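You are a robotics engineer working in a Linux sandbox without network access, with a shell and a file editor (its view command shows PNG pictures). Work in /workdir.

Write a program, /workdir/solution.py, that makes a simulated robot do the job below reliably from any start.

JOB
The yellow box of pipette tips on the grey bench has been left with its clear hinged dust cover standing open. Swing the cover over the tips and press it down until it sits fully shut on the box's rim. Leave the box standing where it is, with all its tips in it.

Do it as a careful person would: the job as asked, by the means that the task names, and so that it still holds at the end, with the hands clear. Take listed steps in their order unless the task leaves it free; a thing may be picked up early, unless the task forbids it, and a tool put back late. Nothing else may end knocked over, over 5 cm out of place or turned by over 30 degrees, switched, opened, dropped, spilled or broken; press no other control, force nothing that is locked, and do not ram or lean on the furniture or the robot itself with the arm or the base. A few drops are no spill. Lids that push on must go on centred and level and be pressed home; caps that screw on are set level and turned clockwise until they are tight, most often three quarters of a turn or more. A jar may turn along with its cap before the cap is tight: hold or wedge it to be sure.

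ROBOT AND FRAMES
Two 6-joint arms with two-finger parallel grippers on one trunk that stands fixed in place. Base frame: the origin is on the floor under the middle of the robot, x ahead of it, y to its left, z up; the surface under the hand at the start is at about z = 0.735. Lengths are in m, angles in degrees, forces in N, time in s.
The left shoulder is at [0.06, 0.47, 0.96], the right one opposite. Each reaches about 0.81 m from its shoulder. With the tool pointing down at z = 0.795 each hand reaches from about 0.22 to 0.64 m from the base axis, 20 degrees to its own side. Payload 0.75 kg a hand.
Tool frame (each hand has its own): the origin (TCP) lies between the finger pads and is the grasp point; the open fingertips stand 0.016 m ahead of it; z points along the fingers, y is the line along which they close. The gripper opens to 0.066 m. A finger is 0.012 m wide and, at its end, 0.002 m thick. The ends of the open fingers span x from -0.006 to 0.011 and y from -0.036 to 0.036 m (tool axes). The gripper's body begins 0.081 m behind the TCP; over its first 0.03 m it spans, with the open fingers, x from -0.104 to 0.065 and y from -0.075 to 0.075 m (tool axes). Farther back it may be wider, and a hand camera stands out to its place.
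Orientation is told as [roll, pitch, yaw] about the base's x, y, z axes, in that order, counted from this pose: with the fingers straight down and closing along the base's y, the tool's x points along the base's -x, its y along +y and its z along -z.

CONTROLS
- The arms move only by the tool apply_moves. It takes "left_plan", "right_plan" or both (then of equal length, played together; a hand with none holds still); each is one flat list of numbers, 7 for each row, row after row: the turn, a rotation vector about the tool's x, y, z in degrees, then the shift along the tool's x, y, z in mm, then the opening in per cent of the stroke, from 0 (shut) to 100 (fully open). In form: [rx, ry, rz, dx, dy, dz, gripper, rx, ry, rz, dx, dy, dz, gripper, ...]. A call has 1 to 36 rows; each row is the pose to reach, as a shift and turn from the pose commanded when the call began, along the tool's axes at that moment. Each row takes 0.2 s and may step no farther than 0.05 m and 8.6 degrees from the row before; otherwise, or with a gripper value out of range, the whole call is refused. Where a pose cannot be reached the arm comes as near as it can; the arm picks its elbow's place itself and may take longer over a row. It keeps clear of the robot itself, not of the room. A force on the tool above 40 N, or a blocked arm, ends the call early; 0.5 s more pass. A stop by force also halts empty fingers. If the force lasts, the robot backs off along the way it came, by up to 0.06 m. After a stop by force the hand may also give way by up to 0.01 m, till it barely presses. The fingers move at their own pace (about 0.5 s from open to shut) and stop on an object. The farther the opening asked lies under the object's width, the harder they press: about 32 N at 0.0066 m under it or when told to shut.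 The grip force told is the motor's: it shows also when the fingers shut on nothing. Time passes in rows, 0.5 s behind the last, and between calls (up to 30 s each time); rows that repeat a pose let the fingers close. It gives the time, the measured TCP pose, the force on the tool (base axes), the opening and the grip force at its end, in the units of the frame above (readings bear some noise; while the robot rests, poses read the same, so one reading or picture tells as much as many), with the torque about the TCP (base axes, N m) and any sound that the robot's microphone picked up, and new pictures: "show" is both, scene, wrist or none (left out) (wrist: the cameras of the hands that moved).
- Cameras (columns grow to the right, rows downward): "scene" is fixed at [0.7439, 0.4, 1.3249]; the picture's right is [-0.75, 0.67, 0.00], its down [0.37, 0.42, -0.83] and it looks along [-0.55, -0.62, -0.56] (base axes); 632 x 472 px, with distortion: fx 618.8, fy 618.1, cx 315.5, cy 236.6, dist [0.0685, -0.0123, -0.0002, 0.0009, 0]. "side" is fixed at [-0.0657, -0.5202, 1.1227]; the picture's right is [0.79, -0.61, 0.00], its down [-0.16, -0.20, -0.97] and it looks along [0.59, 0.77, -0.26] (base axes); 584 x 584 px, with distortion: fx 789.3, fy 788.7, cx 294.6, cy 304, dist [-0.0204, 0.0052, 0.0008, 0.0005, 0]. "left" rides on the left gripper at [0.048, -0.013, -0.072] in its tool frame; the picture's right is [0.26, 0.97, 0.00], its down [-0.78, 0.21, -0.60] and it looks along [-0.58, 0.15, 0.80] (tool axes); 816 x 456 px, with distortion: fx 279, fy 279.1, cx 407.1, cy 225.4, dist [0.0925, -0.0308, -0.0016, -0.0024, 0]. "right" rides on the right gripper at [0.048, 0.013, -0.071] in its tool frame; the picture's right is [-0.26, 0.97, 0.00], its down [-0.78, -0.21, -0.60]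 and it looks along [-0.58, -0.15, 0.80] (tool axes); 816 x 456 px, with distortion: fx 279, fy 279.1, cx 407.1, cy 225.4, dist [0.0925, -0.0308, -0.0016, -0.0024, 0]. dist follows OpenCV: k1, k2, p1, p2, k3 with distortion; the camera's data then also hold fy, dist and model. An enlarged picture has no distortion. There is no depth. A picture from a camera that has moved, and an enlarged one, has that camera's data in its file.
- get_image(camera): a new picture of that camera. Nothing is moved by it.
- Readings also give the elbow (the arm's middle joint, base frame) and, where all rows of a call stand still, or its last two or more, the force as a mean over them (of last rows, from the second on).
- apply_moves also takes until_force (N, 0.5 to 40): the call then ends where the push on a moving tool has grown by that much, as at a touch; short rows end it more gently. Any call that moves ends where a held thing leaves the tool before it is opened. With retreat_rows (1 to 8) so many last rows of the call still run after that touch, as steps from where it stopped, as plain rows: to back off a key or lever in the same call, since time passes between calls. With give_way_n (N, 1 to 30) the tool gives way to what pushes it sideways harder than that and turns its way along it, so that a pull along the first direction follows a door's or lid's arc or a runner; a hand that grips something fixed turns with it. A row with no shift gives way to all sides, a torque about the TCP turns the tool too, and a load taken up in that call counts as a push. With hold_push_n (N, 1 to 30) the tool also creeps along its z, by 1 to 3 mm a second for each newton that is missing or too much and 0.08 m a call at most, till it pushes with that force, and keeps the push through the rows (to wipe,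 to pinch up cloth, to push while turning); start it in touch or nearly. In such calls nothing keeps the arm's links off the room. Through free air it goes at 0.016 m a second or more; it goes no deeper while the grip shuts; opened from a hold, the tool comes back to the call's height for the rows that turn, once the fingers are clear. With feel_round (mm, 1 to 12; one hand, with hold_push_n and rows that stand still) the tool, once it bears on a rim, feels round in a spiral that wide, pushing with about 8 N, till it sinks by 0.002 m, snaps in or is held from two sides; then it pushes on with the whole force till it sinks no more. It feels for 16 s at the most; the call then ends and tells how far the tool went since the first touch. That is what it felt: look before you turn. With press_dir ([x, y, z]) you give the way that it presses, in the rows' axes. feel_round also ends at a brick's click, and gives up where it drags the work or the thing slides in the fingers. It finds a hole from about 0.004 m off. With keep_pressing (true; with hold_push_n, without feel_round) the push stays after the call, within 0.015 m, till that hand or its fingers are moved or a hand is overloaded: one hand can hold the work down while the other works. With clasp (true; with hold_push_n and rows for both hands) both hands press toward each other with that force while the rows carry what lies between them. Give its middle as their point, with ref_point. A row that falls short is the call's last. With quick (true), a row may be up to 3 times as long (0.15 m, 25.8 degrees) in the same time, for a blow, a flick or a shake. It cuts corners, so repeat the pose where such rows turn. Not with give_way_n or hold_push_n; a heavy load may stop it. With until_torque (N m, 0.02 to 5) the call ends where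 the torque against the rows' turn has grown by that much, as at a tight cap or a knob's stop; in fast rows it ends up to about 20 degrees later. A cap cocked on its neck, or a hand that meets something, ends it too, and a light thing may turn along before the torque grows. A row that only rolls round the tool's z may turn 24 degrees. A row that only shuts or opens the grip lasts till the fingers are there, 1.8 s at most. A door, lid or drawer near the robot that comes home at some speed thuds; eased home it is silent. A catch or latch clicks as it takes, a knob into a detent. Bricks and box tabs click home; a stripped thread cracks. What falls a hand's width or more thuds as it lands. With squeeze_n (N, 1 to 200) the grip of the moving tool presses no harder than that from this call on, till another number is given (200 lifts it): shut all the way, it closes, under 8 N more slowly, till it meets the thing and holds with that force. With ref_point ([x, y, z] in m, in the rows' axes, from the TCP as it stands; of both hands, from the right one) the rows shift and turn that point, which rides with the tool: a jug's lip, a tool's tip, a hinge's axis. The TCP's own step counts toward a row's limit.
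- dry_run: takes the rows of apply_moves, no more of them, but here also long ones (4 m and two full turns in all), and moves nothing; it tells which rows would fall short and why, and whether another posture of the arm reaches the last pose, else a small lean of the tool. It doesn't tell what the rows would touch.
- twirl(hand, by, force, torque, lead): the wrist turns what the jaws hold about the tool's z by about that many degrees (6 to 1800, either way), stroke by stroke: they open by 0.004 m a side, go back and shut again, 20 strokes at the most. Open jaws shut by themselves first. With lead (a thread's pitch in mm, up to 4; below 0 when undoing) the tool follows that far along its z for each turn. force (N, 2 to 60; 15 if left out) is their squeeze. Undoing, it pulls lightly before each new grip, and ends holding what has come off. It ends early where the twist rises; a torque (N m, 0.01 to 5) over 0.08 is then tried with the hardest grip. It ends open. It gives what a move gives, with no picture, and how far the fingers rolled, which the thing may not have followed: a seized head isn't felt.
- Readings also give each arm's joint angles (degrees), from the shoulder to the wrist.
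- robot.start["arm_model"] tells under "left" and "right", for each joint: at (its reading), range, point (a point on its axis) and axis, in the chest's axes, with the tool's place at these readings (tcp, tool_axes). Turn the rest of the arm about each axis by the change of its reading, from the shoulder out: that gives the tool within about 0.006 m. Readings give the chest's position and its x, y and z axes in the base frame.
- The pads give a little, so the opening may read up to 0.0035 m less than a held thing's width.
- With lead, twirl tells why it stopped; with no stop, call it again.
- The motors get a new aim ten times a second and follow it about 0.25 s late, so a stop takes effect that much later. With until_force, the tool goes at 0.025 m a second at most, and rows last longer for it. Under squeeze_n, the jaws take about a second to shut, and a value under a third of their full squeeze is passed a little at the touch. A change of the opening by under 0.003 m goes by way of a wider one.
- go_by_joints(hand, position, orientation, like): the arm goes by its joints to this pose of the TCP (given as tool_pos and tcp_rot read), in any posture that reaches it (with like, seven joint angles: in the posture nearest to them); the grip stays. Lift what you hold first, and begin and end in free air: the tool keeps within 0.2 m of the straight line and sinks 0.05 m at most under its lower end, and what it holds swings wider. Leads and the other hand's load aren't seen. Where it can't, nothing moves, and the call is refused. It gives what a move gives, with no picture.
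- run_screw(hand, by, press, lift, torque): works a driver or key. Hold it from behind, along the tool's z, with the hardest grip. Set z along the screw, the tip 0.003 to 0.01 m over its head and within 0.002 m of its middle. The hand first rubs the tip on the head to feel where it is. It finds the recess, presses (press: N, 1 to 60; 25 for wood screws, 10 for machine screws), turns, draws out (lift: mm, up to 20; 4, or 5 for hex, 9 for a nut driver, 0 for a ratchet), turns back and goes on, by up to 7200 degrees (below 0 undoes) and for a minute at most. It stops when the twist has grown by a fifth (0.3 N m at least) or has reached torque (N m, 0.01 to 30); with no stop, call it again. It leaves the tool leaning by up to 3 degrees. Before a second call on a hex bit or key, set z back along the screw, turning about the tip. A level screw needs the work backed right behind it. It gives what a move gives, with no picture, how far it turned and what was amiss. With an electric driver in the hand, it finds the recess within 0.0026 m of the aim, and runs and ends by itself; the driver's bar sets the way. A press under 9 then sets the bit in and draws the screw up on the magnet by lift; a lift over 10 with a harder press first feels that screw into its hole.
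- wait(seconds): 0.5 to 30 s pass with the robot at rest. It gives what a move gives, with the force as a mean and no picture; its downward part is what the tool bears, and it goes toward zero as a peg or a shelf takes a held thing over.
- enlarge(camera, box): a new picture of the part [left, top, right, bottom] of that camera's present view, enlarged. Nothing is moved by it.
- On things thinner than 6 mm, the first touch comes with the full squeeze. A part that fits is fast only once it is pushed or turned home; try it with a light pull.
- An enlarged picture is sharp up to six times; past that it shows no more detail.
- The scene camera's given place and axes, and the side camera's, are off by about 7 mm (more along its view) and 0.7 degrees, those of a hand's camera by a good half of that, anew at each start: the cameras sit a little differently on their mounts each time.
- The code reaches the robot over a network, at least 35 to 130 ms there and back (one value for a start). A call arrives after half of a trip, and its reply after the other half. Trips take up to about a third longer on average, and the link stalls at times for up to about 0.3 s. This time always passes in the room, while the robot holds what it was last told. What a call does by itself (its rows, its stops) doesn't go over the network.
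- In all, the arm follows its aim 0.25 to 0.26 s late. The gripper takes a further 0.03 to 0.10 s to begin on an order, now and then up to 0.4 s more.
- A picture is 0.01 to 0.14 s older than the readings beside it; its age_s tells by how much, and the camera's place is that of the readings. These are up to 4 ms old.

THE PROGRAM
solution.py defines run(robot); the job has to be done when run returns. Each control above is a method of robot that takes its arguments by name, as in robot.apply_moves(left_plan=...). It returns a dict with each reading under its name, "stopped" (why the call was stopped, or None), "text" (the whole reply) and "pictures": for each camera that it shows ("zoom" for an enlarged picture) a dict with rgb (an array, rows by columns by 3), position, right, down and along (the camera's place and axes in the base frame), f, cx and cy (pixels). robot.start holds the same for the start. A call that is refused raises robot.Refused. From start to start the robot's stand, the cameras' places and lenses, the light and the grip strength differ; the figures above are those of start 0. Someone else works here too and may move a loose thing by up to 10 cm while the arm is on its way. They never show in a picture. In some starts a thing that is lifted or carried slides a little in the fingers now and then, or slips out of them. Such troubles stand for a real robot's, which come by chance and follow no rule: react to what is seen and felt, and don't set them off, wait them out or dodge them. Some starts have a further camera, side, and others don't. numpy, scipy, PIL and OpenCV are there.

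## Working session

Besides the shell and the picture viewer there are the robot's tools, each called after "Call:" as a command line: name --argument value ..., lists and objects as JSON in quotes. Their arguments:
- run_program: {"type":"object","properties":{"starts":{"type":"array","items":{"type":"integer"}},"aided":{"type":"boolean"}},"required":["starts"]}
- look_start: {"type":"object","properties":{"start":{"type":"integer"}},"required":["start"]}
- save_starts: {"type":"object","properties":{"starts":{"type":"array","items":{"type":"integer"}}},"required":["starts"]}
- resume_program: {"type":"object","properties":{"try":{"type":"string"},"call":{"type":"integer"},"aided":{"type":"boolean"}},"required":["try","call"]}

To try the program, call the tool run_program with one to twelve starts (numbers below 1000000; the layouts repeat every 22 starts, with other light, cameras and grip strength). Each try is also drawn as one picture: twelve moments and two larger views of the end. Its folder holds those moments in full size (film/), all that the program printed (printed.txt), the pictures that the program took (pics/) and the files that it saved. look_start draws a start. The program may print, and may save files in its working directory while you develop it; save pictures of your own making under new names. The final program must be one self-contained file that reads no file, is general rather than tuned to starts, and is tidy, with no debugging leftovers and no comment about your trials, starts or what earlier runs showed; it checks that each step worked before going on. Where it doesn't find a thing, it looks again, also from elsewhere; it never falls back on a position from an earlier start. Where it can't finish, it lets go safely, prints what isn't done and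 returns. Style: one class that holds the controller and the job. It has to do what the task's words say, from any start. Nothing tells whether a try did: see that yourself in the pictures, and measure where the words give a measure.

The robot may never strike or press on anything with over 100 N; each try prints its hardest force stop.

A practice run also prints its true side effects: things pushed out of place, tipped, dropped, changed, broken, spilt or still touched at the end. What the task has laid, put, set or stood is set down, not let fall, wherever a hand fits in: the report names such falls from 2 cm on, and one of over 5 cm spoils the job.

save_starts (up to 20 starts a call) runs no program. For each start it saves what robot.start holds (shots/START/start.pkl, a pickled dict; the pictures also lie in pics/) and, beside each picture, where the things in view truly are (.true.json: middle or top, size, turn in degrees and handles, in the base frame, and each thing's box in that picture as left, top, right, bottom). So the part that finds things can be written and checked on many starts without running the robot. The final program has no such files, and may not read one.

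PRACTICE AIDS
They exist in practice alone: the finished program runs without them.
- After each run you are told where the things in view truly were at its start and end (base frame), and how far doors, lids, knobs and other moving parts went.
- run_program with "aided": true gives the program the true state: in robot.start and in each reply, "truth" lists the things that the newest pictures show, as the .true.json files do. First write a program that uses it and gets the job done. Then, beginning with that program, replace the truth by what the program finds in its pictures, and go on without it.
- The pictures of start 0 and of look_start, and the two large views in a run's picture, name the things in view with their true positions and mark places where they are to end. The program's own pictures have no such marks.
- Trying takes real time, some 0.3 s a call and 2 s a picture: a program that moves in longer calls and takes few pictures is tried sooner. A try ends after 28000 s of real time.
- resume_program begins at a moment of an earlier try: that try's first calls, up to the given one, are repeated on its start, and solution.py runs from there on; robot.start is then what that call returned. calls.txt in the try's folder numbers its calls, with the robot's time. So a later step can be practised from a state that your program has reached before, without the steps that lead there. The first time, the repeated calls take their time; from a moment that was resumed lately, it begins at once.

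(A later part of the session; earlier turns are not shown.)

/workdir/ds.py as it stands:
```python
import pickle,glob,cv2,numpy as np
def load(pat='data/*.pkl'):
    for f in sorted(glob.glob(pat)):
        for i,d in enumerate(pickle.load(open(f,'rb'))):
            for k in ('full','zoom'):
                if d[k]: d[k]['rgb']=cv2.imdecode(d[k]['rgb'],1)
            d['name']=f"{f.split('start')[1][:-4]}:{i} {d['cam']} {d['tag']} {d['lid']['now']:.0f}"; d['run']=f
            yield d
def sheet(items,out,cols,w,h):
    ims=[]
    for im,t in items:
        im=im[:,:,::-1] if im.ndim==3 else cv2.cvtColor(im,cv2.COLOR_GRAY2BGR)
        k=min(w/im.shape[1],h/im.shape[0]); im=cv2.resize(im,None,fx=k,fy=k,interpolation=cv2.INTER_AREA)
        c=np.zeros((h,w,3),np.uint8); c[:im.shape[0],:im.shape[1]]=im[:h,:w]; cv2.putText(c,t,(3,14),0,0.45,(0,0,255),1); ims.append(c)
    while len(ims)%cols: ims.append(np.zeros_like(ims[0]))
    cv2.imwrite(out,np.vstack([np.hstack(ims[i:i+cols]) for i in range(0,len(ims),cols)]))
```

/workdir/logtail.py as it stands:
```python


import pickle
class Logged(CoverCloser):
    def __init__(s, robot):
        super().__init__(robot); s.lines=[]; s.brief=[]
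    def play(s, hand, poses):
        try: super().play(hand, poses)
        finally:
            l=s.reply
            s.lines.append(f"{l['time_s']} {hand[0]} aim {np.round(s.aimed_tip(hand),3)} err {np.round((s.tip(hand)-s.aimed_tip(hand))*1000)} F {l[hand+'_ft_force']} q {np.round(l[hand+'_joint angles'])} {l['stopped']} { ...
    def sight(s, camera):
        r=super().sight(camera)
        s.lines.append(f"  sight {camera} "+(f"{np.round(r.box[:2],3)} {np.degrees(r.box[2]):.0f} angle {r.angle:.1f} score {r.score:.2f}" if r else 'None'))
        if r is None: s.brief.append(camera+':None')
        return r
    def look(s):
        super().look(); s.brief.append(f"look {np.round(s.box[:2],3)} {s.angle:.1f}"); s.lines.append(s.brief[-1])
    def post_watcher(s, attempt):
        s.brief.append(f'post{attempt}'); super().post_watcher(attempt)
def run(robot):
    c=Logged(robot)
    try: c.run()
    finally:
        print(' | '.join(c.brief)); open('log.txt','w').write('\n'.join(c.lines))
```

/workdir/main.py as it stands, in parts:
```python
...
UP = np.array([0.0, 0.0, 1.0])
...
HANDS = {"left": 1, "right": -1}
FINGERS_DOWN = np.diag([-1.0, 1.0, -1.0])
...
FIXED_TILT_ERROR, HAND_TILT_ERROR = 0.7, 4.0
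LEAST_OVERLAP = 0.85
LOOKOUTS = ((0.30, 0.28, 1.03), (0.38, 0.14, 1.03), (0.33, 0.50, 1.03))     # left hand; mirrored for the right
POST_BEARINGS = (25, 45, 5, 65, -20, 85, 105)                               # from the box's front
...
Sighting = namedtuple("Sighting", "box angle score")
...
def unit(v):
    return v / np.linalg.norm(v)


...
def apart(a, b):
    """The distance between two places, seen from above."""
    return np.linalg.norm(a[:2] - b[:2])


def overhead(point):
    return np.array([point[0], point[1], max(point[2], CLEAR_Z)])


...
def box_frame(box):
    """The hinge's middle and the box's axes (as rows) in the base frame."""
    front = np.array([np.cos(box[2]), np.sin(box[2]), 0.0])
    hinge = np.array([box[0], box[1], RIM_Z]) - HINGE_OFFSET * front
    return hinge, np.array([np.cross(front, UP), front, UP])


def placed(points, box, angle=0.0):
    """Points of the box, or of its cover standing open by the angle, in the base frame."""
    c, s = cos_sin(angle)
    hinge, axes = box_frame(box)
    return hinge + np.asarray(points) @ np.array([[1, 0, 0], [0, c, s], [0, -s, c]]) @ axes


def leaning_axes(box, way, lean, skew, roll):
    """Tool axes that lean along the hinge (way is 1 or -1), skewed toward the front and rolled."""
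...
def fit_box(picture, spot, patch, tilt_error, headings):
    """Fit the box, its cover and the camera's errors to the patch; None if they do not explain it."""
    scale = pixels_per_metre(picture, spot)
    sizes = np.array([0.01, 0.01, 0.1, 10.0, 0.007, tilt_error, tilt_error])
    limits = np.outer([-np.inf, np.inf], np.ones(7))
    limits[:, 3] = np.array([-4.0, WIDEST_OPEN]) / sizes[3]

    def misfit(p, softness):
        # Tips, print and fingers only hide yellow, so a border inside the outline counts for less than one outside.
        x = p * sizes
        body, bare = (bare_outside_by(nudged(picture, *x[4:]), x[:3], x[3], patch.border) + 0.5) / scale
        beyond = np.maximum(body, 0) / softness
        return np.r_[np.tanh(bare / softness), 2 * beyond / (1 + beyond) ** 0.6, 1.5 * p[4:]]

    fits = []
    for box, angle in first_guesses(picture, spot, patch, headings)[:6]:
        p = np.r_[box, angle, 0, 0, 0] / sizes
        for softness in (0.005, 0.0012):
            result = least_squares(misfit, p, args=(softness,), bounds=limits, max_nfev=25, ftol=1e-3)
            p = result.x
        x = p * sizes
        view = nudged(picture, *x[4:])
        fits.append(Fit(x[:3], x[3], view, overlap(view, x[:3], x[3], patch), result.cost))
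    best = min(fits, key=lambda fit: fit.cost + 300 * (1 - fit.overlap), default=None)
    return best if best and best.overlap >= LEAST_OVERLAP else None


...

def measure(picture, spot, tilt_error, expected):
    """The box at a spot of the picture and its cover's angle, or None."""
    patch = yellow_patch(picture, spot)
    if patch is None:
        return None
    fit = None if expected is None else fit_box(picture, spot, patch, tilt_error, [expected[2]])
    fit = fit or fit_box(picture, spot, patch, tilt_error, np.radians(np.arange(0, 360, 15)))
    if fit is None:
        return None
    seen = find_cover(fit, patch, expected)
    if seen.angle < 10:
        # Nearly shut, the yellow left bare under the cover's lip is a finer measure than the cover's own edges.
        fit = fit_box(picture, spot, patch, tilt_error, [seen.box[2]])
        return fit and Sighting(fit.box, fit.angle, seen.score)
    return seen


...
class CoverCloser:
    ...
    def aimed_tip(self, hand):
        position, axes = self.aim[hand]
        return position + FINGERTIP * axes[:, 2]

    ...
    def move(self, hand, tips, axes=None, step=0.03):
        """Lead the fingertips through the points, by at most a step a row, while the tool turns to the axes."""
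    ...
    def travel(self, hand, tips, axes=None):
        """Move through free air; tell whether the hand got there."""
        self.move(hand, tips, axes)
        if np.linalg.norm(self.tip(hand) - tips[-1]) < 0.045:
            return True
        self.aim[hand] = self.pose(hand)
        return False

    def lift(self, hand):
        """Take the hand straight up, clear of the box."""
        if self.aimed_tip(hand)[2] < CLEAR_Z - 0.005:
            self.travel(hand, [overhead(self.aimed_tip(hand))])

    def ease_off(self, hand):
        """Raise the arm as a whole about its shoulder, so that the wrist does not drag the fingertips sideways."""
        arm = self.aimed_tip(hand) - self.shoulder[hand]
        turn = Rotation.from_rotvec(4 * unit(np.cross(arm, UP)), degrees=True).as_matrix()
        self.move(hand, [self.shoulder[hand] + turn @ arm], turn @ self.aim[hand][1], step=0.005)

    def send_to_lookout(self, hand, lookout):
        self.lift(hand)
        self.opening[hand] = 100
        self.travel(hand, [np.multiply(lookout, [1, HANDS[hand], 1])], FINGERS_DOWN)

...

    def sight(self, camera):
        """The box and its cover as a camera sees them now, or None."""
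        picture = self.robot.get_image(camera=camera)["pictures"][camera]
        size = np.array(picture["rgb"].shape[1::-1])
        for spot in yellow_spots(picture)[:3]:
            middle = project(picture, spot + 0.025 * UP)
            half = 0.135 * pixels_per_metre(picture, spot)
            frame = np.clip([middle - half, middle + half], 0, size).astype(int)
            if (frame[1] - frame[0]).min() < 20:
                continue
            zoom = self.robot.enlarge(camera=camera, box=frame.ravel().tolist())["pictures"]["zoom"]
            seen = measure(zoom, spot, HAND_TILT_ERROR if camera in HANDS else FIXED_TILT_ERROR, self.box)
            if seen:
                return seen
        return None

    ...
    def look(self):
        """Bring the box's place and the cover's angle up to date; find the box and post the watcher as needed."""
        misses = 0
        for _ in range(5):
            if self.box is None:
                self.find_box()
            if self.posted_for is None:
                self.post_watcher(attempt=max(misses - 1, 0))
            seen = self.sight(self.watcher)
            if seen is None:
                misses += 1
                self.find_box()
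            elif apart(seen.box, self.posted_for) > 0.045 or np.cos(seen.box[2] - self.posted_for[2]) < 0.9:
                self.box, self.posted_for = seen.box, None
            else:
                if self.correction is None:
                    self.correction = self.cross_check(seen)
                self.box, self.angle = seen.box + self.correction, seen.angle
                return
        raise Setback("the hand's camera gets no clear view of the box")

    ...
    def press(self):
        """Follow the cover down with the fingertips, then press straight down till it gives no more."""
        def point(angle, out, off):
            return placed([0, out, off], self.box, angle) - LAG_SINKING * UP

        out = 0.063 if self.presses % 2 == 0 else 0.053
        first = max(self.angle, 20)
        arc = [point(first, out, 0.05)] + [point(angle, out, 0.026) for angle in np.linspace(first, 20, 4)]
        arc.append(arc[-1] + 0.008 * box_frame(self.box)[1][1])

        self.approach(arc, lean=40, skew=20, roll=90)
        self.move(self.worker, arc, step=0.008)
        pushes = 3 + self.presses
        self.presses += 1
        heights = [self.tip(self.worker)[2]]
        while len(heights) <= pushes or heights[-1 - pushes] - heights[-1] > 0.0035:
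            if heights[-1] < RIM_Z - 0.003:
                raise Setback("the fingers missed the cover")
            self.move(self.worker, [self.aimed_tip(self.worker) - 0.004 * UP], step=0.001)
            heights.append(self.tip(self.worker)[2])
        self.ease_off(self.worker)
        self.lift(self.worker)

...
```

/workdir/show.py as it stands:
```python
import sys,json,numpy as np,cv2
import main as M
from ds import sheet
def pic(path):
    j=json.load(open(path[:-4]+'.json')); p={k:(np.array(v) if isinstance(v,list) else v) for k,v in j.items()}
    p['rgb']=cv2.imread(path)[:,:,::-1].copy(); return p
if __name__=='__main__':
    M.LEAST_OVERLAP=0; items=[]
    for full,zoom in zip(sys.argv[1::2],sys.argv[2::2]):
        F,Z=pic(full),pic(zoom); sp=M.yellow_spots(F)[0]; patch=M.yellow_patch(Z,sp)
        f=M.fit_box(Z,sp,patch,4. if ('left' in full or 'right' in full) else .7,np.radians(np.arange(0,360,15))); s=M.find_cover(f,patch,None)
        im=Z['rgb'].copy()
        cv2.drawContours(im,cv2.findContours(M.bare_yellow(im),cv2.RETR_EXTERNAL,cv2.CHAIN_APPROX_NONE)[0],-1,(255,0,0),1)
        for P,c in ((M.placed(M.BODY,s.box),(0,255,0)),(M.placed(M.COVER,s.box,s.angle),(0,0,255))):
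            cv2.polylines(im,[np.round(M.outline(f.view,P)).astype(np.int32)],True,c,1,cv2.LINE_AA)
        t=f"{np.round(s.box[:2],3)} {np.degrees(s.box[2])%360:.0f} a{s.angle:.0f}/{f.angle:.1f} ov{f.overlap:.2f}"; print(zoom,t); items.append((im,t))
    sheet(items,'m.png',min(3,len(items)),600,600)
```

View /workdir/m.png

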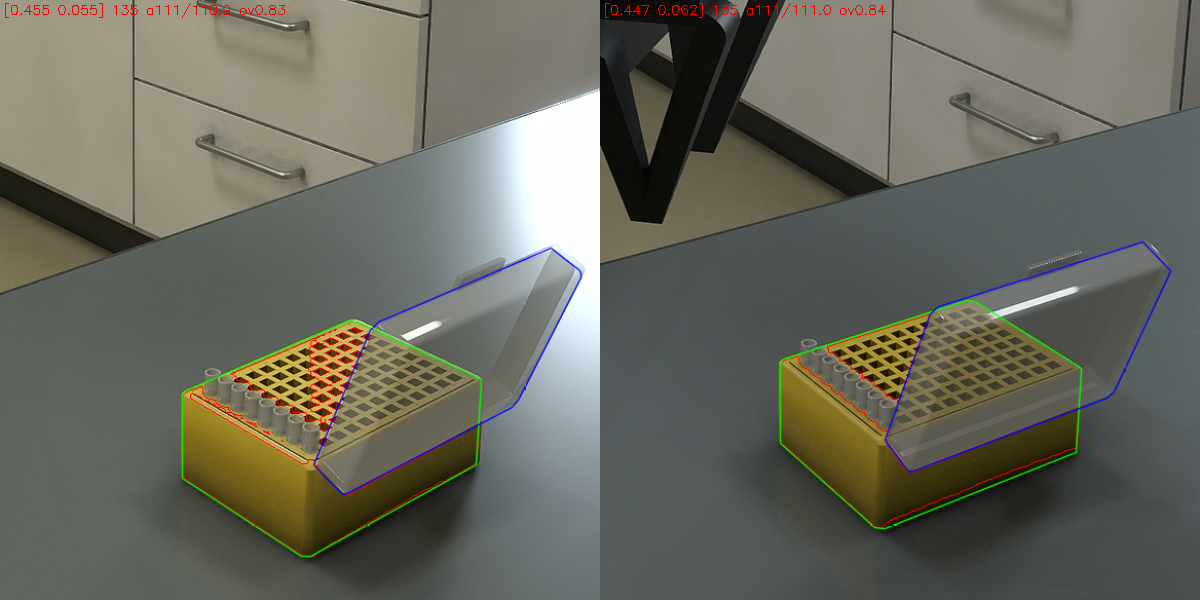

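```bash
cd /workdir; python3 - <<'E'
s=open('main.py').read()
def rep(a,b,n=1):
    global s
    assert s.count(a)==n,a
    s=s.replace(a,b)
rep("LEAST_OVERLAP = 0.85\n","FAIR_OVERLAP, GOOD_OVERLAP = 0.75, 0.85\n")
rep('''errors to the patch; None if they do not explain it."""''','''errors to the patch, starting from these headings."""''')
rep('''    best = min(fits, key=lambda fit: fit.cost + 300 * (1 - fit.overlap), default=None)
    return best if best and best.overlap >= LEAST_OVERLAP else None
''','''    return min(fits, key=lambda fit: fit.cost + 300 * (1 - fit.overlap), default=None)
''')
rep("def measure(picture, spot, tilt_error, expected):","def measure(picture, spot, tilt_error, expected, least_overlap):")
rep('''    fit = fit or fit_box(picture, spot, patch, tilt_error, np.radians(np.arange(0, 360, 15)))
    if fit is None:
''','''    if fit is None or fit.overlap < GOOD_OVERLAP:
        fit = fit_box(picture, spot, patch, tilt_error, np.radians(np.arange(0, 360, 15)))
    if fit is None or fit.overlap < least_overlap:
''')
rep('''        return fit and Sighting(fit.box, fit.angle, seen.score)
''','''        if fit and fit.overlap >= least_overlap:
            return Sighting(fit.box, fit.angle, seen.score)
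''')
rep("def sight(self, camera):","def sight(self, camera, least_overlap=FAIR_OVERLAP):")
rep('''        size = np.array(picture["rgb"].shape[1::-1])
''','''        size = np.array(picture["rgb"].shape[1::-1])
        tilt_error = HAND_TILT_ERROR if camera in HANDS else FIXED_TILT_ERROR
''')
rep("measure(zoom, spot, HAND_TILT_ERROR if camera in HANDS else FIXED_TILT_ERROR, self.box)","measure(zoom, spot, tilt_error, self.box, least_overlap)")
rep("self.sight(self.watcher)","self.sight(self.watcher, GOOD_OVERLAP)",2)
open('main.py','w').write(s)
s=open('logtail.py').read()
rep("def sight(s, camera):\n        r=super().sight(camera)","def sight(s, camera, *a):\n        r=super().sight(camera, *a)")
open('logtail.py','w').write(s)
E
sed -i 's/M.LEAST_OVERLAP=0; //' show.py
cat main.py logtail.py > solution.py
```

```text
(no output)
```

Call:
run_program --starts '[110,113,121,130]'

```text
start 110: the program ran to its end; ended at 54 s after 42 calls; force stops 0; side effects: none; picture: runs/011_start110/film.png
truly, at the start (base frame, m): yellow tip box lid middle [0.507, -0.069, 0.819], turned to 110.5 degrees (shut 0.0, open 125.0); medium pipette tip middle [0.418, -0.049, 0.767], turned -135.0 degrees; medium pipette tip middle [0.412, -0.043, 0.767], turned -135.0 degrees; medium pipette tip middle [0.424, -0.056, 0.767], turned -135.0 degrees; medium pipette tip middle [0.405, -0.037, 0.767], turned -135.0 degrees; medium pipette tip middle [0.431, -0.062, 0.767], turned -135.0 degrees; medium pipette tip middle [0.399, -0.03, 0.767], turned -135.0 degrees; medium pipette tip middle [0.437, -0.069, 0.767], turned -135.0 degrees; medium pipette tip middle [0.443, -0.075, 0.767], turned -135.0 degrees; pipette tip box middle [0.456, -0.018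, 0.758], turned -135.0 degrees; plate lid middle [0.682, 0.032, 0.752], turned -139.0 degrees; cracked plate middle [0.682, 0.032, 0.745], turned -139.0 degrees
truly, at the end (base frame, m): yellow tip box lid middle [0.457, -0.013, 0.795], turned to -0.0 degrees (shut 0.0, open 125.0); medium pipette tip middle [0.413, -0.04, 0.767], turned -135.0 degrees; medium pipette tip middle [0.419, -0.046, 0.767], turned -135.0 degrees; medium pipette tip middle [0.406, -0.033, 0.767], turned -135.0 degrees; medium pipette tip middle [0.425, -0.052, 0.767], turned -135.0 degrees; medium pipette tip middle [0.4, -0.027, 0.767], turned -135.0 degrees; medium pipette tip middle [0.432, -0.059, 0.767], turned -135.0 degrees; medium pipette tip middle [0.438, -0.065, 0.767], turned -135.0 degrees; medium pipette tip middle [0.445, -0.071, 0.767], turned -135.0 degrees; pipette tip box middle [0.457, -0.014, 0.758], turned -135.0 degrees; plate lid middle [0.682, 0.032, 0.752], turned -139.0 degrees; cracked plate middle [0.682, 0.032, 0.745], turned -139.0 degrees; plate lid middle [0.799, 0.163, 0.752], turned -130.0 degrees; six-well plate middle [0.799, 0.163, 0.745], turned -130.0 degrees
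truly, parts that move: yellow tip box lid turns from 0 (shut) to 125 (open) degrees: 110.5 at the start, -0 to 110.5 on the way, -0 at the end
The cover is pressed shut.
post0 | scene:None | look [ 0.455 -0.016] 105.0 | look [ 0.453 -0.012] 39.0 | look [ 0.454 -0.009] -0.6

start 113: the program ran to its end; ended at 55 s after 42 calls; force stops 0; side effects: none; picture: runs/011_start113/film.png
truly, at the start (base frame, m): yellow tip box lid middle [0.507, -0.069, 0.819], turned to 110.5 degrees (shut 0.0, open 125.0); medium pipette tip middle [0.443, -0.075, 0.767], turned -135.0 degrees; medium pipette tip middle [0.437, -0.069, 0.767], turned -135.0 degrees; medium pipette tip middle [0.431, -0.062, 0.767], turned -135.0 degrees; medium pipette tip middle [0.424, -0.056, 0.767], turned -135.0 degrees; medium pipette tip middle [0.418, -0.049, 0.767], turned -135.0 degrees; medium pipette tip middle [0.412, -0.043, 0.767], turned -135.0 degrees; medium pipette tip middle [0.405, -0.037, 0.767], turned -135.0 degrees; medium pipette tip middle [0.399, -0.03, 0.767], turned -135.0 degrees; pipette tip box middle [0.456, -0.018, 0.758], turned -135.0 degrees
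truly, at the end (base frame, m): yellow tip box lid middle [0.458, -0.015, 0.795], turned to -0.0 degrees (shut 0.0, open 125.0); medium pipette tip middle [0.413, -0.04, 0.767], turned -135.0 degrees; medium pipette tip middle [0.407, -0.034, 0.767], turned -135.0 degrees; medium pipette tip middle [0.42, -0.047, 0.767], turned -135.0 degrees; medium pipette tip middle [0.401, -0.027, 0.767], turned -135.0 degrees; medium pipette tip middle [0.426, -0.053, 0.767], turned -135.0 degrees; medium pipette tip middle [0.432, -0.059, 0.767], turned -135.0 degrees; medium pipette tip middle [0.439, -0.066, 0.767], turned -135.0 degrees; medium pipette tip middle [0.445, -0.072, 0.767], turned -135.0 degrees; pipette tip box middle [0.458, -0.015, 0.758], turned -135.0 degrees; plate lid middle [0.682, 0.032, 0.752], turned -139.0 degrees; cracked plate middle [0.682, 0.032, 0.745], turned -139.0 degrees; plate lid middle [0.799, 0.163, 0.752], turned -130.0 degrees; six-well plate middle [0.799, 0.163, 0.745], turned -130.0 degrees
truly, parts that move: yellow tip box lid turns from 0 (shut) to 125 (open) degrees: 110.5 at the start, -0 to 110.5 on the way, -0 at the end
The cover is pressed shut.
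post0 | look [ 0.456 -0.017] 115.5 | look [ 0.457 -0.017] 34.5 | look [ 0.459 -0.014] -0.4

start 121: the program ran to its end; ended at 54 s after 42 calls; force stops 0; side effects: none; picture: runs/011_start121/film.png
truly, at the start (base frame, m): yellow tip box lid middle [0.507, 0.002, 0.819], turned to 110.5 degrees (shut 0.0, open 125.0); medium pipette tip middle [0.399, 0.04, 0.767], turned -135.0 degrees; medium pipette tip middle [0.405, 0.034, 0.767], turned -135.0 degrees; medium pipette tip middle [0.412, 0.028, 0.767], turned -135.0 degrees; medium pipette tip middle [0.418, 0.021, 0.767], turned -135.0 degrees; medium pipette tip middle [0.424, 0.015, 0.767], turned -135.0 degrees; pipette tip box middle [0.456, 0.053, 0.758], turned -135.0 degrees; medium pipette tip middle [0.431, 0.008, 0.767], turned -135.0 degrees; medium pipette tip middle [0.437, 0.002, 0.767], turned -135.0 degrees; medium pipette tip middle [0.443, -0.004, 0.767], turned -135.0 degrees; plate lid middle [0.682, 0.103, 0.752], turned -139.0 degrees; cracked plate middle [0.682, 0.103, 0.745], turned -139.0 degrees
truly, at the end (base frame, m): yellow tip box lid middle [0.458, 0.057, 0.795], turned to -0.0 degrees (shut 0.0, open 125.0); medium pipette tip middle [0.414, 0.031, 0.767], turned -135.0 degrees; medium pipette tip middle [0.407, 0.038, 0.767], turned -135.0 degrees; medium pipette tip middle [0.42, 0.025, 0.767], turned -135.0 degrees; medium pipette tip middle [0.401, 0.044, 0.767], turned -135.0 degrees; medium pipette tip middle [0.426, 0.018, 0.767], turned -135.0 degrees; medium pipette tip middle [0.433, 0.012, 0.767], turned -135.0 degrees; medium pipette tip middle [0.439, 0.006, 0.767], turned -135.0 degrees; medium pipette tip middle [0.445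, -0.001, 0.767], turned -135.0 degrees; pipette tip box middle [0.458, 0.056, 0.758], turned -135.0 degrees; plate lid middle [0.682, 0.103, 0.752], turned -139.0 degrees; cracked plate middle [0.682, 0.103, 0.745], turned -139.0 degrees; plate lid middle [0.799, 0.233, 0.752], turned -130.0 degrees; six-well plate middle [0.799, 0.233, 0.745], turned -130.0 degrees
truly, parts that move: yellow tip box lid turns from 0 (shut) to 125 (open) degrees: 110.5 at the start, -0 to 110.5 on the way, -0 at the end
The cover is pressed shut.
post0 | look [0.465 0.053] 106.5 | look [0.464 0.056] 39.0 | look [0.466 0.059] -0.4

start 130: the program ran to its end; ended at 58 s after 42 calls; force stops 0; side effects: none; picture: runs/011_start130/film.png
truly, at the start (base frame, m): yellow tip box lid middle [0.507, 0.002, 0.819], turned to 110.5 degrees (shut 0.0, open 125.0); medium pipette tip middle [0.443, -0.004, 0.767], turned -135.0 degrees; medium pipette tip middle [0.437, 0.002, 0.767], turned -135.0 degrees; medium pipette tip middle [0.431, 0.009, 0.767], turned -135.0 degrees; medium pipette tip middle [0.424, 0.015, 0.767], turned -135.0 degrees; medium pipette tip middle [0.418, 0.021, 0.767], turned -135.0 degrees; medium pipette tip middle [0.412, 0.028, 0.767], turned -135.0 degrees; medium pipette tip middle [0.405, 0.034, 0.767], turned -135.0 degrees; medium pipette tip middle [0.399, 0.04, 0.767], turned -135.0 degrees; pipette tip box middle [0.456, 0.053, 0.758], turned -135.0 degrees
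truly, at the end (base frame, m): yellow tip box lid middle [0.455, 0.056, 0.795], turned to -0.0 degrees (shut 0.0, open 125.0); medium pipette tip middle [0.411, 0.03, 0.767], turned -135.0 degrees; medium pipette tip middle [0.405, 0.037, 0.767], turned -135.0 degrees; medium pipette tip middle [0.418, 0.024, 0.767], turned -135.0 degrees; medium pipette tip middle [0.399, 0.043, 0.767], turned -135.0 degrees; medium pipette tip middle [0.424, 0.018, 0.767], turned -135.0 degrees; medium pipette tip middle [0.43, 0.011, 0.767], turned -135.0 degrees; medium pipette tip middle [0.437, 0.005, 0.767], turned -135.0 degrees; medium pipette tip middle [0.443, -0.001, 0.767], turned -135.0 degrees; pipette tip box middle [0.456, 0.056, 0.758], turned -135.0 degrees; plate lid middle [0.682, 0.103, 0.752], turned -139.0 degrees; cracked plate middle [0.682, 0.103, 0.745], turned -139.0 degrees; plate lid middle [0.799, 0.234, 0.752], turned -130.0 degrees; six-well plate middle [0.799, 0.234, 0.745], turned -130.0 degrees
truly, parts that move: yellow tip box lid turns from 0 (shut) to 125 (open) degrees: 110.5 at the start, -0 to 110.5 on the way, -0 at the end
The cover is pressed shut.
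post0 | look [0.456 0.046] 109.5 | look [0.456 0.046] 36.0 | look [0.456 0.052] -1.1
```

```bash
cd /workdir; python3 - <<'E'
s=open('main.py').read()
def rep(a,b,n=1):
    global s
    assert s.count(a)==n,a
    s=s.replace(a,b)
rep('''        """Raise the arm as a whole about its shoulder, so that the wrist does not drag the fingertips sideways."""
''','''        """End a press. The wrist follows sooner than the shoulder, so the arm partly turns as a whole to drag less."""
''')
rep("Rotation.from_rotvec(4 * unit(np.cross(arm, UP))","Rotation.from_rotvec(2.2 * unit(np.cross(arm, UP))")
rep("[self.shoulder[hand] + turn @ arm], turn","[self.shoulder[hand] + turn @ arm + 0.02 * UP], turn")
open('main.py','w').write(s)
E
cat > harness.py <<'E'


class Harness(Logged):
    def __init__(s, robot, sc):
        super().__init__(robot); s.sc=sc; s.n=0; s.th={}; s.nsight=0
        if sc.get('noside'): s.fixed_cameras=['scene']
        s.note(robot.start)
    def note(s,l):
        for t in l.get('truth',[]): s.th[t['name']]=t
    def true(s):
        for c in ('scene','side','left'): s.note(s.robot.get_image(camera=c))
        b=s.th['pipette tip box']; return np.r_[b['centre'][:2],np.radians(b['yaw']-90)]
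    def tell(s,tag):
        b=s.true(); s.brief.append(f"TRUE {tag} {np.round(b[:2],3)} {np.degrees(b[2])%360:.0f} lid {s.th['yellow tip box lid']['now']}")
    def shove(s):
        h='right'; back=s.aimed_tip(h), s.aim[h][1], s.opening[h]; b=s.true(); al,fr,_=box_frame(b)[1]
        s.lift(h); s.opening[h]=0; R=leaning_axes(b,1,35,30,90); da,df,off=s.sc['drag']
        if s.th['yellow tip box lid']['now']>90:
            p=placed([off,0.06,0],b); lo=p-0.024*UP
        else:
            p=placed([-0.085,0.044+off,-0.01],b); lo=p-0.016*UP; da+=0.02
        s.travel(h,[overhead(p)],R); s.move(h,[p+0.02*UP]); s.move(h,[lo],step=0.004)
        s.move(h,[lo+al*da+fr*df],step=0.004)
        if s.th['yellow tip box lid']['now']<=90: s.move(h,[lo+al*(da-0.02)+fr*df],step=0.004)
        s.ease_off(h); s.lift(h); s.opening[h]=back[2]
        s.travel(h,[overhead(back[0])],back[1]); s.travel(h,[back[0]]); s.tell('shoved')
    def sight(s,camera,*a):
        s.nsight+=1
        if camera in s.sc.get('blind',()) or s.nsight<=s.sc.get('blind_first',0): return None
        return super().sight(camera,*a)
    def confirm_unmoved(s):
        s.n+=1
        if s.n==s.sc.get('at'): s.shove()
        super().confirm_unmoved()
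    def approach(s,*a,**k):
        try: super().approach(*a,**k)
        finally:
            z=s.aim[s.worker][1][:,2]; s.brief.append(f"{s.worker}{s.way} lean {np.degrees(np.arccos(-z[2])):.0f}")
def run(robot):
    sc=SCEN[round(robot.start['left_tool_pos'][0],3)]; print(sc)
    c=Harness(robot,sc)
    try:
        if sc.get('at')==0: c.shove()
        c.run(); c.tell('end')
    finally:
        print(' | '.join(c.brief)); open('log.txt','w').write('\n'.join(c.lines))
E
cat > mk.py <<'E'
import pickle,sys
def make(scen):
    S={round(pickle.load(open(f'shots/{k}/start.pkl','rb'))['left_tool_pos'][0],3):v for k,v in scen.items()}
    assert len(S)==len(scen)
    open('solution.py','w').write(open('main.py').read()+open('logtail.py').read()+f'\nSCEN={S!r}\n'+open('harness.py').read())
    print(list(scen))
E
python3 - <<'E'
from mk import make
make({10:dict(blind=('scene','side')),
      12:dict(blind=('scene','side'),blind_first=4),
      13:dict(noside=1,at=1,drag=(0,0.09,0)),
      15:dict(noside=1,at=1,drag=(0.08,0,0)),
      16:dict(at=2,drag=(0,-0.09,0)),
      17:dict(noside=1,at=3,drag=(0.06,0,0.0))})
E
```

```text
[10, 12, 13, 15, 16, 17]
```

Call:
run_program --starts '[10,12,13,15,16,17]' --aided true

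```text
start 10: the program ran to its end; ended at 54 s after 42 calls; force stops 0; side effects: none; picture: runs/012_start10/film.png
truly, at the start (base frame, m): yellow tip box lid middle [0.472, 0.037, 0.819], turned to 110.5 degrees (shut 0.0, open 125.0); medium pipette tip middle [0.408, 0.031, 0.767], turned -135.0 degrees; medium pipette tip middle [0.402, 0.037, 0.767], turned -135.0 degrees; medium pipette tip middle [0.395, 0.044, 0.767], turned -135.0 degrees; medium pipette tip middle [0.389, 0.05, 0.767], turned -135.0 degrees; medium pipette tip middle [0.383, 0.057, 0.767], turned -135.0 degrees; medium pipette tip middle [0.376, 0.063, 0.767], turned -135.0 degrees; medium pipette tip middle [0.37, 0.069, 0.767], turned -135.0 degrees; medium pipette tip middle [0.363, 0.076, 0.767], turned -135.0 degrees; pipette tip box middle [0.421, 0.088, 0.758], turned -135.0 degrees; plate lid middle [0.647, 0.138, 0.752], turned -139.0 degrees
truly, at the end (base frame, m): yellow tip box lid middle [0.419, 0.091, 0.795], turned to -0.0 degrees (shut 0.0, open 125.0); medium pipette tip middle [0.382, 0.059, 0.767], turned -135.0 degrees; medium pipette tip middle [0.375, 0.066, 0.767], turned -135.0 degrees; medium pipette tip middle [0.388, 0.053, 0.767], turned -135.0 degrees; medium pipette tip middle [0.369, 0.072, 0.767], turned -135.0 degrees; medium pipette tip middle [0.394, 0.046, 0.767], turned -135.0 degrees; medium pipette tip middle [0.363, 0.078, 0.767], turned -135.0 degrees; medium pipette tip middle [0.401, 0.04, 0.767], turned -135.0 degrees; medium pipette tip middle [0.407, 0.034, 0.767], turned -135.0 degrees; pipette tip box middle [0.42, 0.091, 0.758], turned -135.0 degrees; plate lid middle [0.647, 0.138, 0.752], turned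 -139.0 degrees; cracked plate middle [0.647, 0.138, 0.745], turned -139.0 degrees; plate lid middle [0.764, 0.269, 0.752], turned -130.0 degrees; six-well plate middle [0.764, 0.269, 0.745], turned -130.0 degrees
truly, parts that move: yellow tip box lid turns from 0 (shut) to 125 (open) degrees: 110.5 at the start, -0 to 110.5 on the way, -0 at the end
{'blind': ('scene', 'side')}
The cover is pressed shut.
post0 | look [0.417 0.078] 106.5 | right1 lean 46 | look [0.414 0.084] 49.5 | right1 lean 40 | look [0.415 0.084] -0.7 | TRUE end [0.42  0.091] 135 lid -0.0

start 12: the program ran to its end; ended at 59 s after 44 calls; force stops 0; side effects: none; picture: runs/012_start12/film.png
truly, at the start (base frame, m): yellow tip box lid middle [0.472, 0.038, 0.819], turned to 110.5 degrees (shut 0.0, open 125.0); medium pipette tip middle [0.408, 0.031, 0.767], turned -135.0 degrees; medium pipette tip middle [0.402, 0.038, 0.767], turned -135.0 degrees; medium pipette tip middle [0.395, 0.044, 0.767], turned -135.0 degrees; medium pipette tip middle [0.389, 0.05, 0.767], turned -135.0 degrees; medium pipette tip middle [0.383, 0.057, 0.767], turned -135.0 degrees; medium pipette tip middle [0.376, 0.063, 0.767], turned -135.0 degrees; medium pipette tip middle [0.37, 0.069, 0.767], turned -135.0 degrees; medium pipette tip middle [0.363, 0.076, 0.767], turned -135.0 degrees; pipette tip box middle [0.421, 0.088, 0.758], turned -135.0 degrees; plate lid middle [0.647, 0.138, 0.752], turned -139.0 degrees; cracked plate middle [0.647, 0.138, 0.745], turned -139.0 degrees; plate lid middle [0.764, 0.269, 0.752], turned -130.0 degrees; six-well plate middle [0.764, 0.269, 0.745], turned -130.0 degrees
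truly, at the end (base frame, m): yellow tip box lid middle [0.421, 0.091, 0.795], turned to -0.0 degrees (shut 0.0, open 125.0); medium pipette tip middle [0.377, 0.066, 0.767], turned -135.0 degrees; medium pipette tip middle [0.383, 0.059, 0.767], turned -135.0 degrees; medium pipette tip middle [0.37, 0.072, 0.767], turned -135.0 degrees; medium pipette tip middle [0.389, 0.053, 0.767], turned -135.0 degrees; medium pipette tip middle [0.364, 0.078, 0.767], turned -135.0 degrees; medium pipette tip middle [0.396, 0.046, 0.767], turned -135.0 degrees; medium pipette tip middle [0.402, 0.04, 0.767], turned -135.0 degrees; medium pipette tip middle [0.408, 0.034, 0.767], turned -135.0 degrees; pipette tip box middle [0.421, 0.091, 0.758], turned -135.0 degrees; plate lid middle [0.647, 0.138, 0.752], turned -139.0 degrees; cracked plate middle [0.647, 0.138, 0.745], turned -139.0 degrees; plate lid middle [0.764, 0.269, 0.752], turned -130.0 degrees; six-well plate middle [0.764, 0.269, 0.745], turned -130.0 degrees
truly, parts that move: yellow tip box lid turns from 0 (shut) to 125 (open) degrees: 110.5 at the start, -0 to 110.5 on the way, -0 at the end
{'blind': ('scene', 'side'), 'blind_first': 4}
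The cover is pressed shut.
left:None | post0 | look [0.416 0.081] 105.0 | right1 lean 46 | look [0.416 0.082] 39.0 | right1 lean 40 | look [0.416 0.086] -0.7 | TRUE end [0.421 0.091] 135 lid -0.0

start 13: the program ran to its end; ended at 80 s after 67 calls; force stops 0; side effects: tips tip was pushed out of place; tips tip was pushed out of place; tips tip was pushed out of place; tips tip was pushed out of place; tips tip was pushed out of place; tips tip was pushed out of place; picture: runs/012_start13/film.png
truly, at the start (base frame, m): yellow tip box lid middle [0.507, 0.002, 0.819], turned to 110.5 degrees (shut 0.0, open 125.0); medium pipette tip middle [0.437, 0.002, 0.767], turned -135.0 degrees; medium pipette tip middle [0.443, -0.004, 0.767], turned -135.0 degrees; medium pipette tip middle [0.431, 0.009, 0.767], turned -135.0 degrees; medium pipette tip middle [0.424, 0.015, 0.767], turned -135.0 degrees; medium pipette tip middle [0.418, 0.021, 0.767], turned -135.0 degrees; medium pipette tip middle [0.412, 0.028, 0.767], turned -135.0 degrees; medium pipette tip middle [0.405, 0.034, 0.767], turned -135.0 degrees; medium pipette tip middle [0.399, 0.04, 0.767], turned -135.0 degrees; pipette tip box middle [0.456, 0.053, 0.758], turned -135.0 degrees
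truly, at the end (base frame, m): yellow tip box lid middle [0.392, 0.113, 0.795], turned to -0.0 degrees (shut 0.0, open 125.0); medium pipette tip middle [0.348, 0.088, 0.767], turned -135.0 degrees; medium pipette tip middle [0.354, 0.081, 0.767], turned -135.0 degrees; medium pipette tip middle [0.341, 0.094, 0.767], turned -135.0 degrees; medium pipette tip middle [0.361, 0.075, 0.767], turned -135.0 degrees; medium pipette tip middle [0.335, 0.1, 0.767], turned -135.0 degrees; medium pipette tip middle [0.367, 0.069, 0.767], turned -135.0 degrees; medium pipette tip middle [0.373, 0.062, 0.767], turned -135.0 degrees; medium pipette tip middle [0.38, 0.056, 0.767], turned -135.0 degrees; pipette tip box middle [0.392, 0.113, 0.758], turned -135.0 degrees; plate lid middle [0.682, 0.103, 0.752], turned -139.0 degrees; cracked plate middle [0.682, 0.103, 0.745], turned -139.0 degrees
truly, parts that move: yellow tip box lid turns from 0 (shut) to 125 (open) degrees: 110.5 at the start, -0 to 112.2 on the way, -0 at the end
{'noside': 1, 'at': 1, 'drag': (0, 0.09, 0)}
Setback: the box is no longer where it was seen.
The cover is pressed shut.
post0 | look [0.441 0.047] 108.0 | TRUE shoved [0.393 0.114] 135 lid 112.2 | right1 lean 46 | post0 | look [0.38  0.107] 109.5 | right1 lean 46 | look [0.379 0.108] 36.0 | right1 lean 40 | look [0.38  0.107] -0.5 | TRUE end [0.392 0.113] 135 lid -0.0

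start 15: the program ran to its end; ended at 85 s after 71 calls; force stops 0; side effects: tips tip was pushed out of place; tips tip was pushed out of place; tips tip was pushed out of place; tips was pushed out of place; tips tip was pushed out of place; tips tip was pushed out of place; picture: runs/012_start15/film.png
truly, at the start (base frame, m): yellow tip box lid middle [0.507, 0.002, 0.819], turned to 110.5 degrees (shut 0.0, open 125.0); medium pipette tip middle [0.437, 0.002, 0.767], turned -135.0 degrees; medium pipette tip middle [0.431, 0.008, 0.767], turned -135.0 degrees; medium pipette tip middle [0.443, -0.004, 0.767], turned -135.0 degrees; medium pipette tip middle [0.424, 0.015, 0.767], turned -135.0 degrees; medium pipette tip middle [0.418, 0.021, 0.767], turned -135.0 degrees; medium pipette tip middle [0.412, 0.028, 0.767], turned -135.0 degrees; medium pipette tip middle [0.405, 0.034, 0.767], turned -135.0 degrees; medium pipette tip middle [0.399, 0.04, 0.767], turned -135.0 degrees; pipette tip box middle [0.456, 0.053, 0.758], turned -135.0 degrees
truly, at the end (base frame, m): yellow tip box lid middle [0.492, 0.09, 0.795], turned to -0.0 degrees (shut 0.0, open 125.0); medium pipette tip middle [0.441, 0.072, 0.767], turned -136.0 degrees; medium pipette tip middle [0.447, 0.066, 0.767], turned -136.0 degrees; medium pipette tip middle [0.435, 0.078, 0.767], turned -137.0 degrees; medium pipette tip middle [0.453, 0.059, 0.767], turned -136.0 degrees; medium pipette tip middle [0.46, 0.053, 0.767], turned -136.0 degrees; medium pipette tip middle [0.466, 0.046, 0.767], turned -136.0 degrees; medium pipette tip middle [0.472, 0.04, 0.767], turned -136.0 degrees; medium pipette tip middle [0.478, 0.034, 0.767], turned -136.0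 degrees; pipette tip box middle [0.492, 0.09, 0.758], turned -136.0 degrees; plate lid middle [0.682, 0.103, 0.752], turned -139.0 degrees; cracked plate middle [0.682, 0.103, 0.745], turned -139.0 degrees; plate lid middle [0.799, 0.233, 0.752], turned -130.0 degrees; six-well plate middle [0.799, 0.233, 0.745], turned -130.0 degrees
truly, parts that move: yellow tip box lid turns from 0 (shut) to 125 (open) degrees: 110.5 at the start, -0 to 116.7 on the way, -0 at the end
{'noside': 1, 'at': 1, 'drag': (0.08, 0, 0)}
Setback: the box is no longer where it was seen.
The cover is pressed shut.
post0 | look [0.46 0.05] 114.0 | TRUE shoved [0.491 0.09 ] 134 lid 116.7 | right1 lean 51 | post0 | look [0.495 0.089] 111.0 | right1 lean 58 | look [0.493 0.093] 40.5 | right1 lean 52 | look [0.495 0.092] -0.6 | TRUE end [0.492 0.09 ] 134 lid -0.0

start 16: the program ran to its end; ended at 101 s after 81 calls; force stops 0; side effects: tips tip was pushed out of place; tips tip was pushed out of place; tips tip was pushed out of place; tips tip was pushed out of place; tips tip was pushed out of place; tips tip was pushed out of place; picture: runs/012_start16/film.png
truly, at the start (base frame, m): yellow tip box lid middle [0.507, 0.002, 0.819], turned to 110.5 degrees (shut 0.0, open 125.0); medium pipette tip middle [0.399, 0.04, 0.767], turned -135.0 degrees; medium pipette tip middle [0.405, 0.034, 0.767], turned -135.0 degrees; medium pipette tip middle [0.412, 0.028, 0.767], turned -135.0 degrees; medium pipette tip middle [0.418, 0.021, 0.767], turned -135.0 degrees; medium pipette tip middle [0.424, 0.015, 0.767], turned -135.0 degrees; medium pipette tip middle [0.431, 0.009, 0.767], turned -135.0 degrees; medium pipette tip middle [0.437, 0.002, 0.767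], turned -135.0 degrees; medium pipette tip middle [0.443, -0.004, 0.767], turned -135.0 degrees; pipette tip box middle [0.456, 0.053, 0.758], turned -135.0 degrees
truly, at the end (base frame, m): yellow tip box lid middle [0.512, 0.003, 0.795], turned to -0.0 degrees (shut 0.0, open 125.0); medium pipette tip middle [0.474, -0.028, 0.767], turned -136.0 degrees; medium pipette tip middle [0.468, -0.022, 0.767], turned -136.0 degrees; medium pipette tip middle [0.48, -0.035, 0.767], turned -136.0 degrees; medium pipette tip middle [0.462, -0.016, 0.767], turned -136.0 degrees; medium pipette tip middle [0.486, -0.041, 0.767], turned -136.0 degrees; medium pipette tip middle [0.455, -0.009, 0.767], turned -136.0 degrees; medium pipette tip middle [0.492, -0.048, 0.767], turned -136.0 degrees; medium pipette tip middle [0.498, -0.054, 0.767], turned -136.0 degrees; pipette tip box middle [0.512, 0.003, 0.758], turned -136.0 degrees; plate lid middle [0.682, 0.103, 0.752], turned -139.0 degrees; cracked plate middle [0.682, 0.103, 0.745], turned -139.0 degrees; plate lid middle [0.799, 0.234, 0.752], turned -130.0 degrees; six-well plate middle [0.799, 0.234, 0.745], turned -130.0 degrees
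truly, parts that move: yellow tip box lid turns from 0 (shut) to 125 (open) degrees: 110.5 at the start, -0 to 125 on the way, -0 at the end
{'at': 2, 'drag': (0, -0.09, 0)}
Setback: the box is no longer where it was seen.
The cover is pressed shut.
post0 | look [0.459 0.051] 106.5 | right1 lean 46 | TRUE shoved [ 0.513 -0.001] 134 lid 125.0 | post0 | look [ 0.513 -0.001] 118.5 | right1 lean 52 | look [0.512 0.   ] 45.0 | right1 lean 40 | look [0.512 0.002] -0.5 | TRUE end [0.512 0.003] 134 lid -0.0

start 17: the program ran to its end; ended at 86 s after 67 calls; force stops 0; side effects: tips was pushed out of place; tips tip was pushed out of place; tips tip was pushed out of place; tips tip was pushed out of place; tips tip was pushed out of place; tips tip was pushed out of place; picture: runs/012_start17/film.png
truly, at the start (base frame, m): yellow tip box lid middle [0.507, 0.002, 0.819], turned to 110.5 degrees (shut 0.0, open 125.0); medium pipette tip middle [0.437, 0.002, 0.767], turned -135.0 degrees; medium pipette tip middle [0.443, -0.004, 0.767], turned -135.0 degrees; medium pipette tip middle [0.431, 0.009, 0.767], turned -135.0 degrees; medium pipette tip middle [0.424, 0.015, 0.767], turned -135.0 degrees; medium pipette tip middle [0.418, 0.021, 0.767], turned -135.0 degrees; medium pipette tip middle [0.412, 0.028, 0.767], turned -135.0 degrees; medium pipette tip middle [0.405, 0.034, 0.767], turned -135.0 degrees; medium pipette tip middle [0.399, 0.04, 0.767], turned -135.0 degrees; pipette tip box middle [0.456, 0.053, 0.758], turned -135.0 degrees; plate lid middle [0.682, 0.103, 0.752], turned -139.0 degrees; cracked plate middle [0.682, 0.103, 0.745], turned -139.0 degrees
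truly, at the end (base frame, m): yellow tip box lid middle [0.495, 0.095, 0.795], turned to -0.0 degrees (shut 0.0, open 125.0); medium pipette tip middle [0.439, 0.079, 0.767], turned -132.0 degrees; medium pipette tip middle [0.446, 0.073, 0.767], turned -132.0 degrees; medium pipette tip middle [0.452, 0.067, 0.767], turned -132.0 degrees; medium pipette tip middle [0.459, 0.061, 0.767], turned -132.0 degrees; medium pipette tip middle [0.465, 0.055, 0.767], turned -132.0 degrees; medium pipette tip middle [0.472, 0.049, 0.767], turned -132.0 degrees; medium pipette tip middle [0.479, 0.043, 0.767], turned -132.0 degrees; medium pipette tip middle [0.485, 0.037, 0.767], turned -132.0 degrees; pipette tip box middle [0.495, 0.095, 0.758], turned -132.0 degrees; plate lid middle [0.682, 0.103, 0.752], turned -139.0 degrees; cracked plate middle [0.682, 0.103, 0.745], turned -139.0 degrees; plate lid middle [0.799, 0.234, 0.752], turned -130.0 degrees; six-well plate middle [0.799, 0.234, 0.745], turned -130.0 degrees
truly, parts that move: yellow tip box lid turns from 0 (shut) to 125 (open) degrees: 110.5 at the start, -0 to 110.5 on the way, -0 at the end
{'noside': 1, 'at': 3, 'drag': (0.06, 0, 0.0)}
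Setback: the box is no longer where it was seen.
The cover is pressed shut.
post0 | look [0.444 0.053] 109.5 | right1 lean 46 | look [0.444 0.053] 22.5 | TRUE shoved [0.496 0.094] 138 lid 12.1 | right1 lean 40 | post0 | scene:None | look [0.475 0.1  ] 10.5 | right1 lean 46 | look [0.475 0.1  ] -0.5 | TRUE end [0.495 0.095] 138 lid -0.0
```

```bash
cd /workdir; sed -i 's/out = 0.063 if self.presses % 2 == 0 else 0.053/out = 0.061 if self.presses % 2 == 0 else 0.05/' main.py
python3 - <<'E'
s=open('harness.py').read()
s=s.replace("    def sight(s,camera,*a):",'''    def turn(s,goal):
        h='left'
        for k in range(7):
            b=s.true(); d=(goal-np.degrees(b[2])+180)%360-180
            if abs(d)<10: break
            sg=-np.sign(d); al,fr,_=box_frame(b)[1]
            if k%2==0 or sg<0 and np.degrees(b[2])%360<150: p=placed([sg*0.05,0.087+0.03,-0.024],b); F=-fr
            else: p=placed([-sg*(0.061+0.03),0.078,-0.024],b); F=sg*al
            h=min(HANDS,key=lambda x:apart(s.shoulder[x],p)); o='left' if h=='right' else 'right'
            s.send_to_lookout(o,(0.3,0.35,1.03)); s.opening[h]=0
            v=unit((p-s.shoulder[h])*[1,1,0]); R=Rotation.from_rotvec(18*unit(np.cross(v,UP)),degrees=True).as_matrix()@FINGERS_DOWN
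            s.travel(h,[overhead(p)],R); s.move(h,[p]); L=0.022+min(abs(d),35)/35*0.045
            s.move(h,[p+F*L],step=0.005); s.move(h,[p+F*(L-0.03)],step=0.01); s.lift(h)
        for h in HANDS: s.send_to_lookout(h,(0.32,0.2,1.05))
        s.tell('turned')
    def sight(s,camera,*a):''')
s=s.replace("        if sc.get('at')==0: c.shove()\n","        if 'turn' in sc: c.turn(sc['turn'])\n")
open('harness.py','w').write(s)
from mk import make
make({22:dict(turn=180),25:dict(turn=90,noside=1),23:dict(turn=225),21:dict(turn=55)})
E
```

```text
[22, 25, 23, 21]
```

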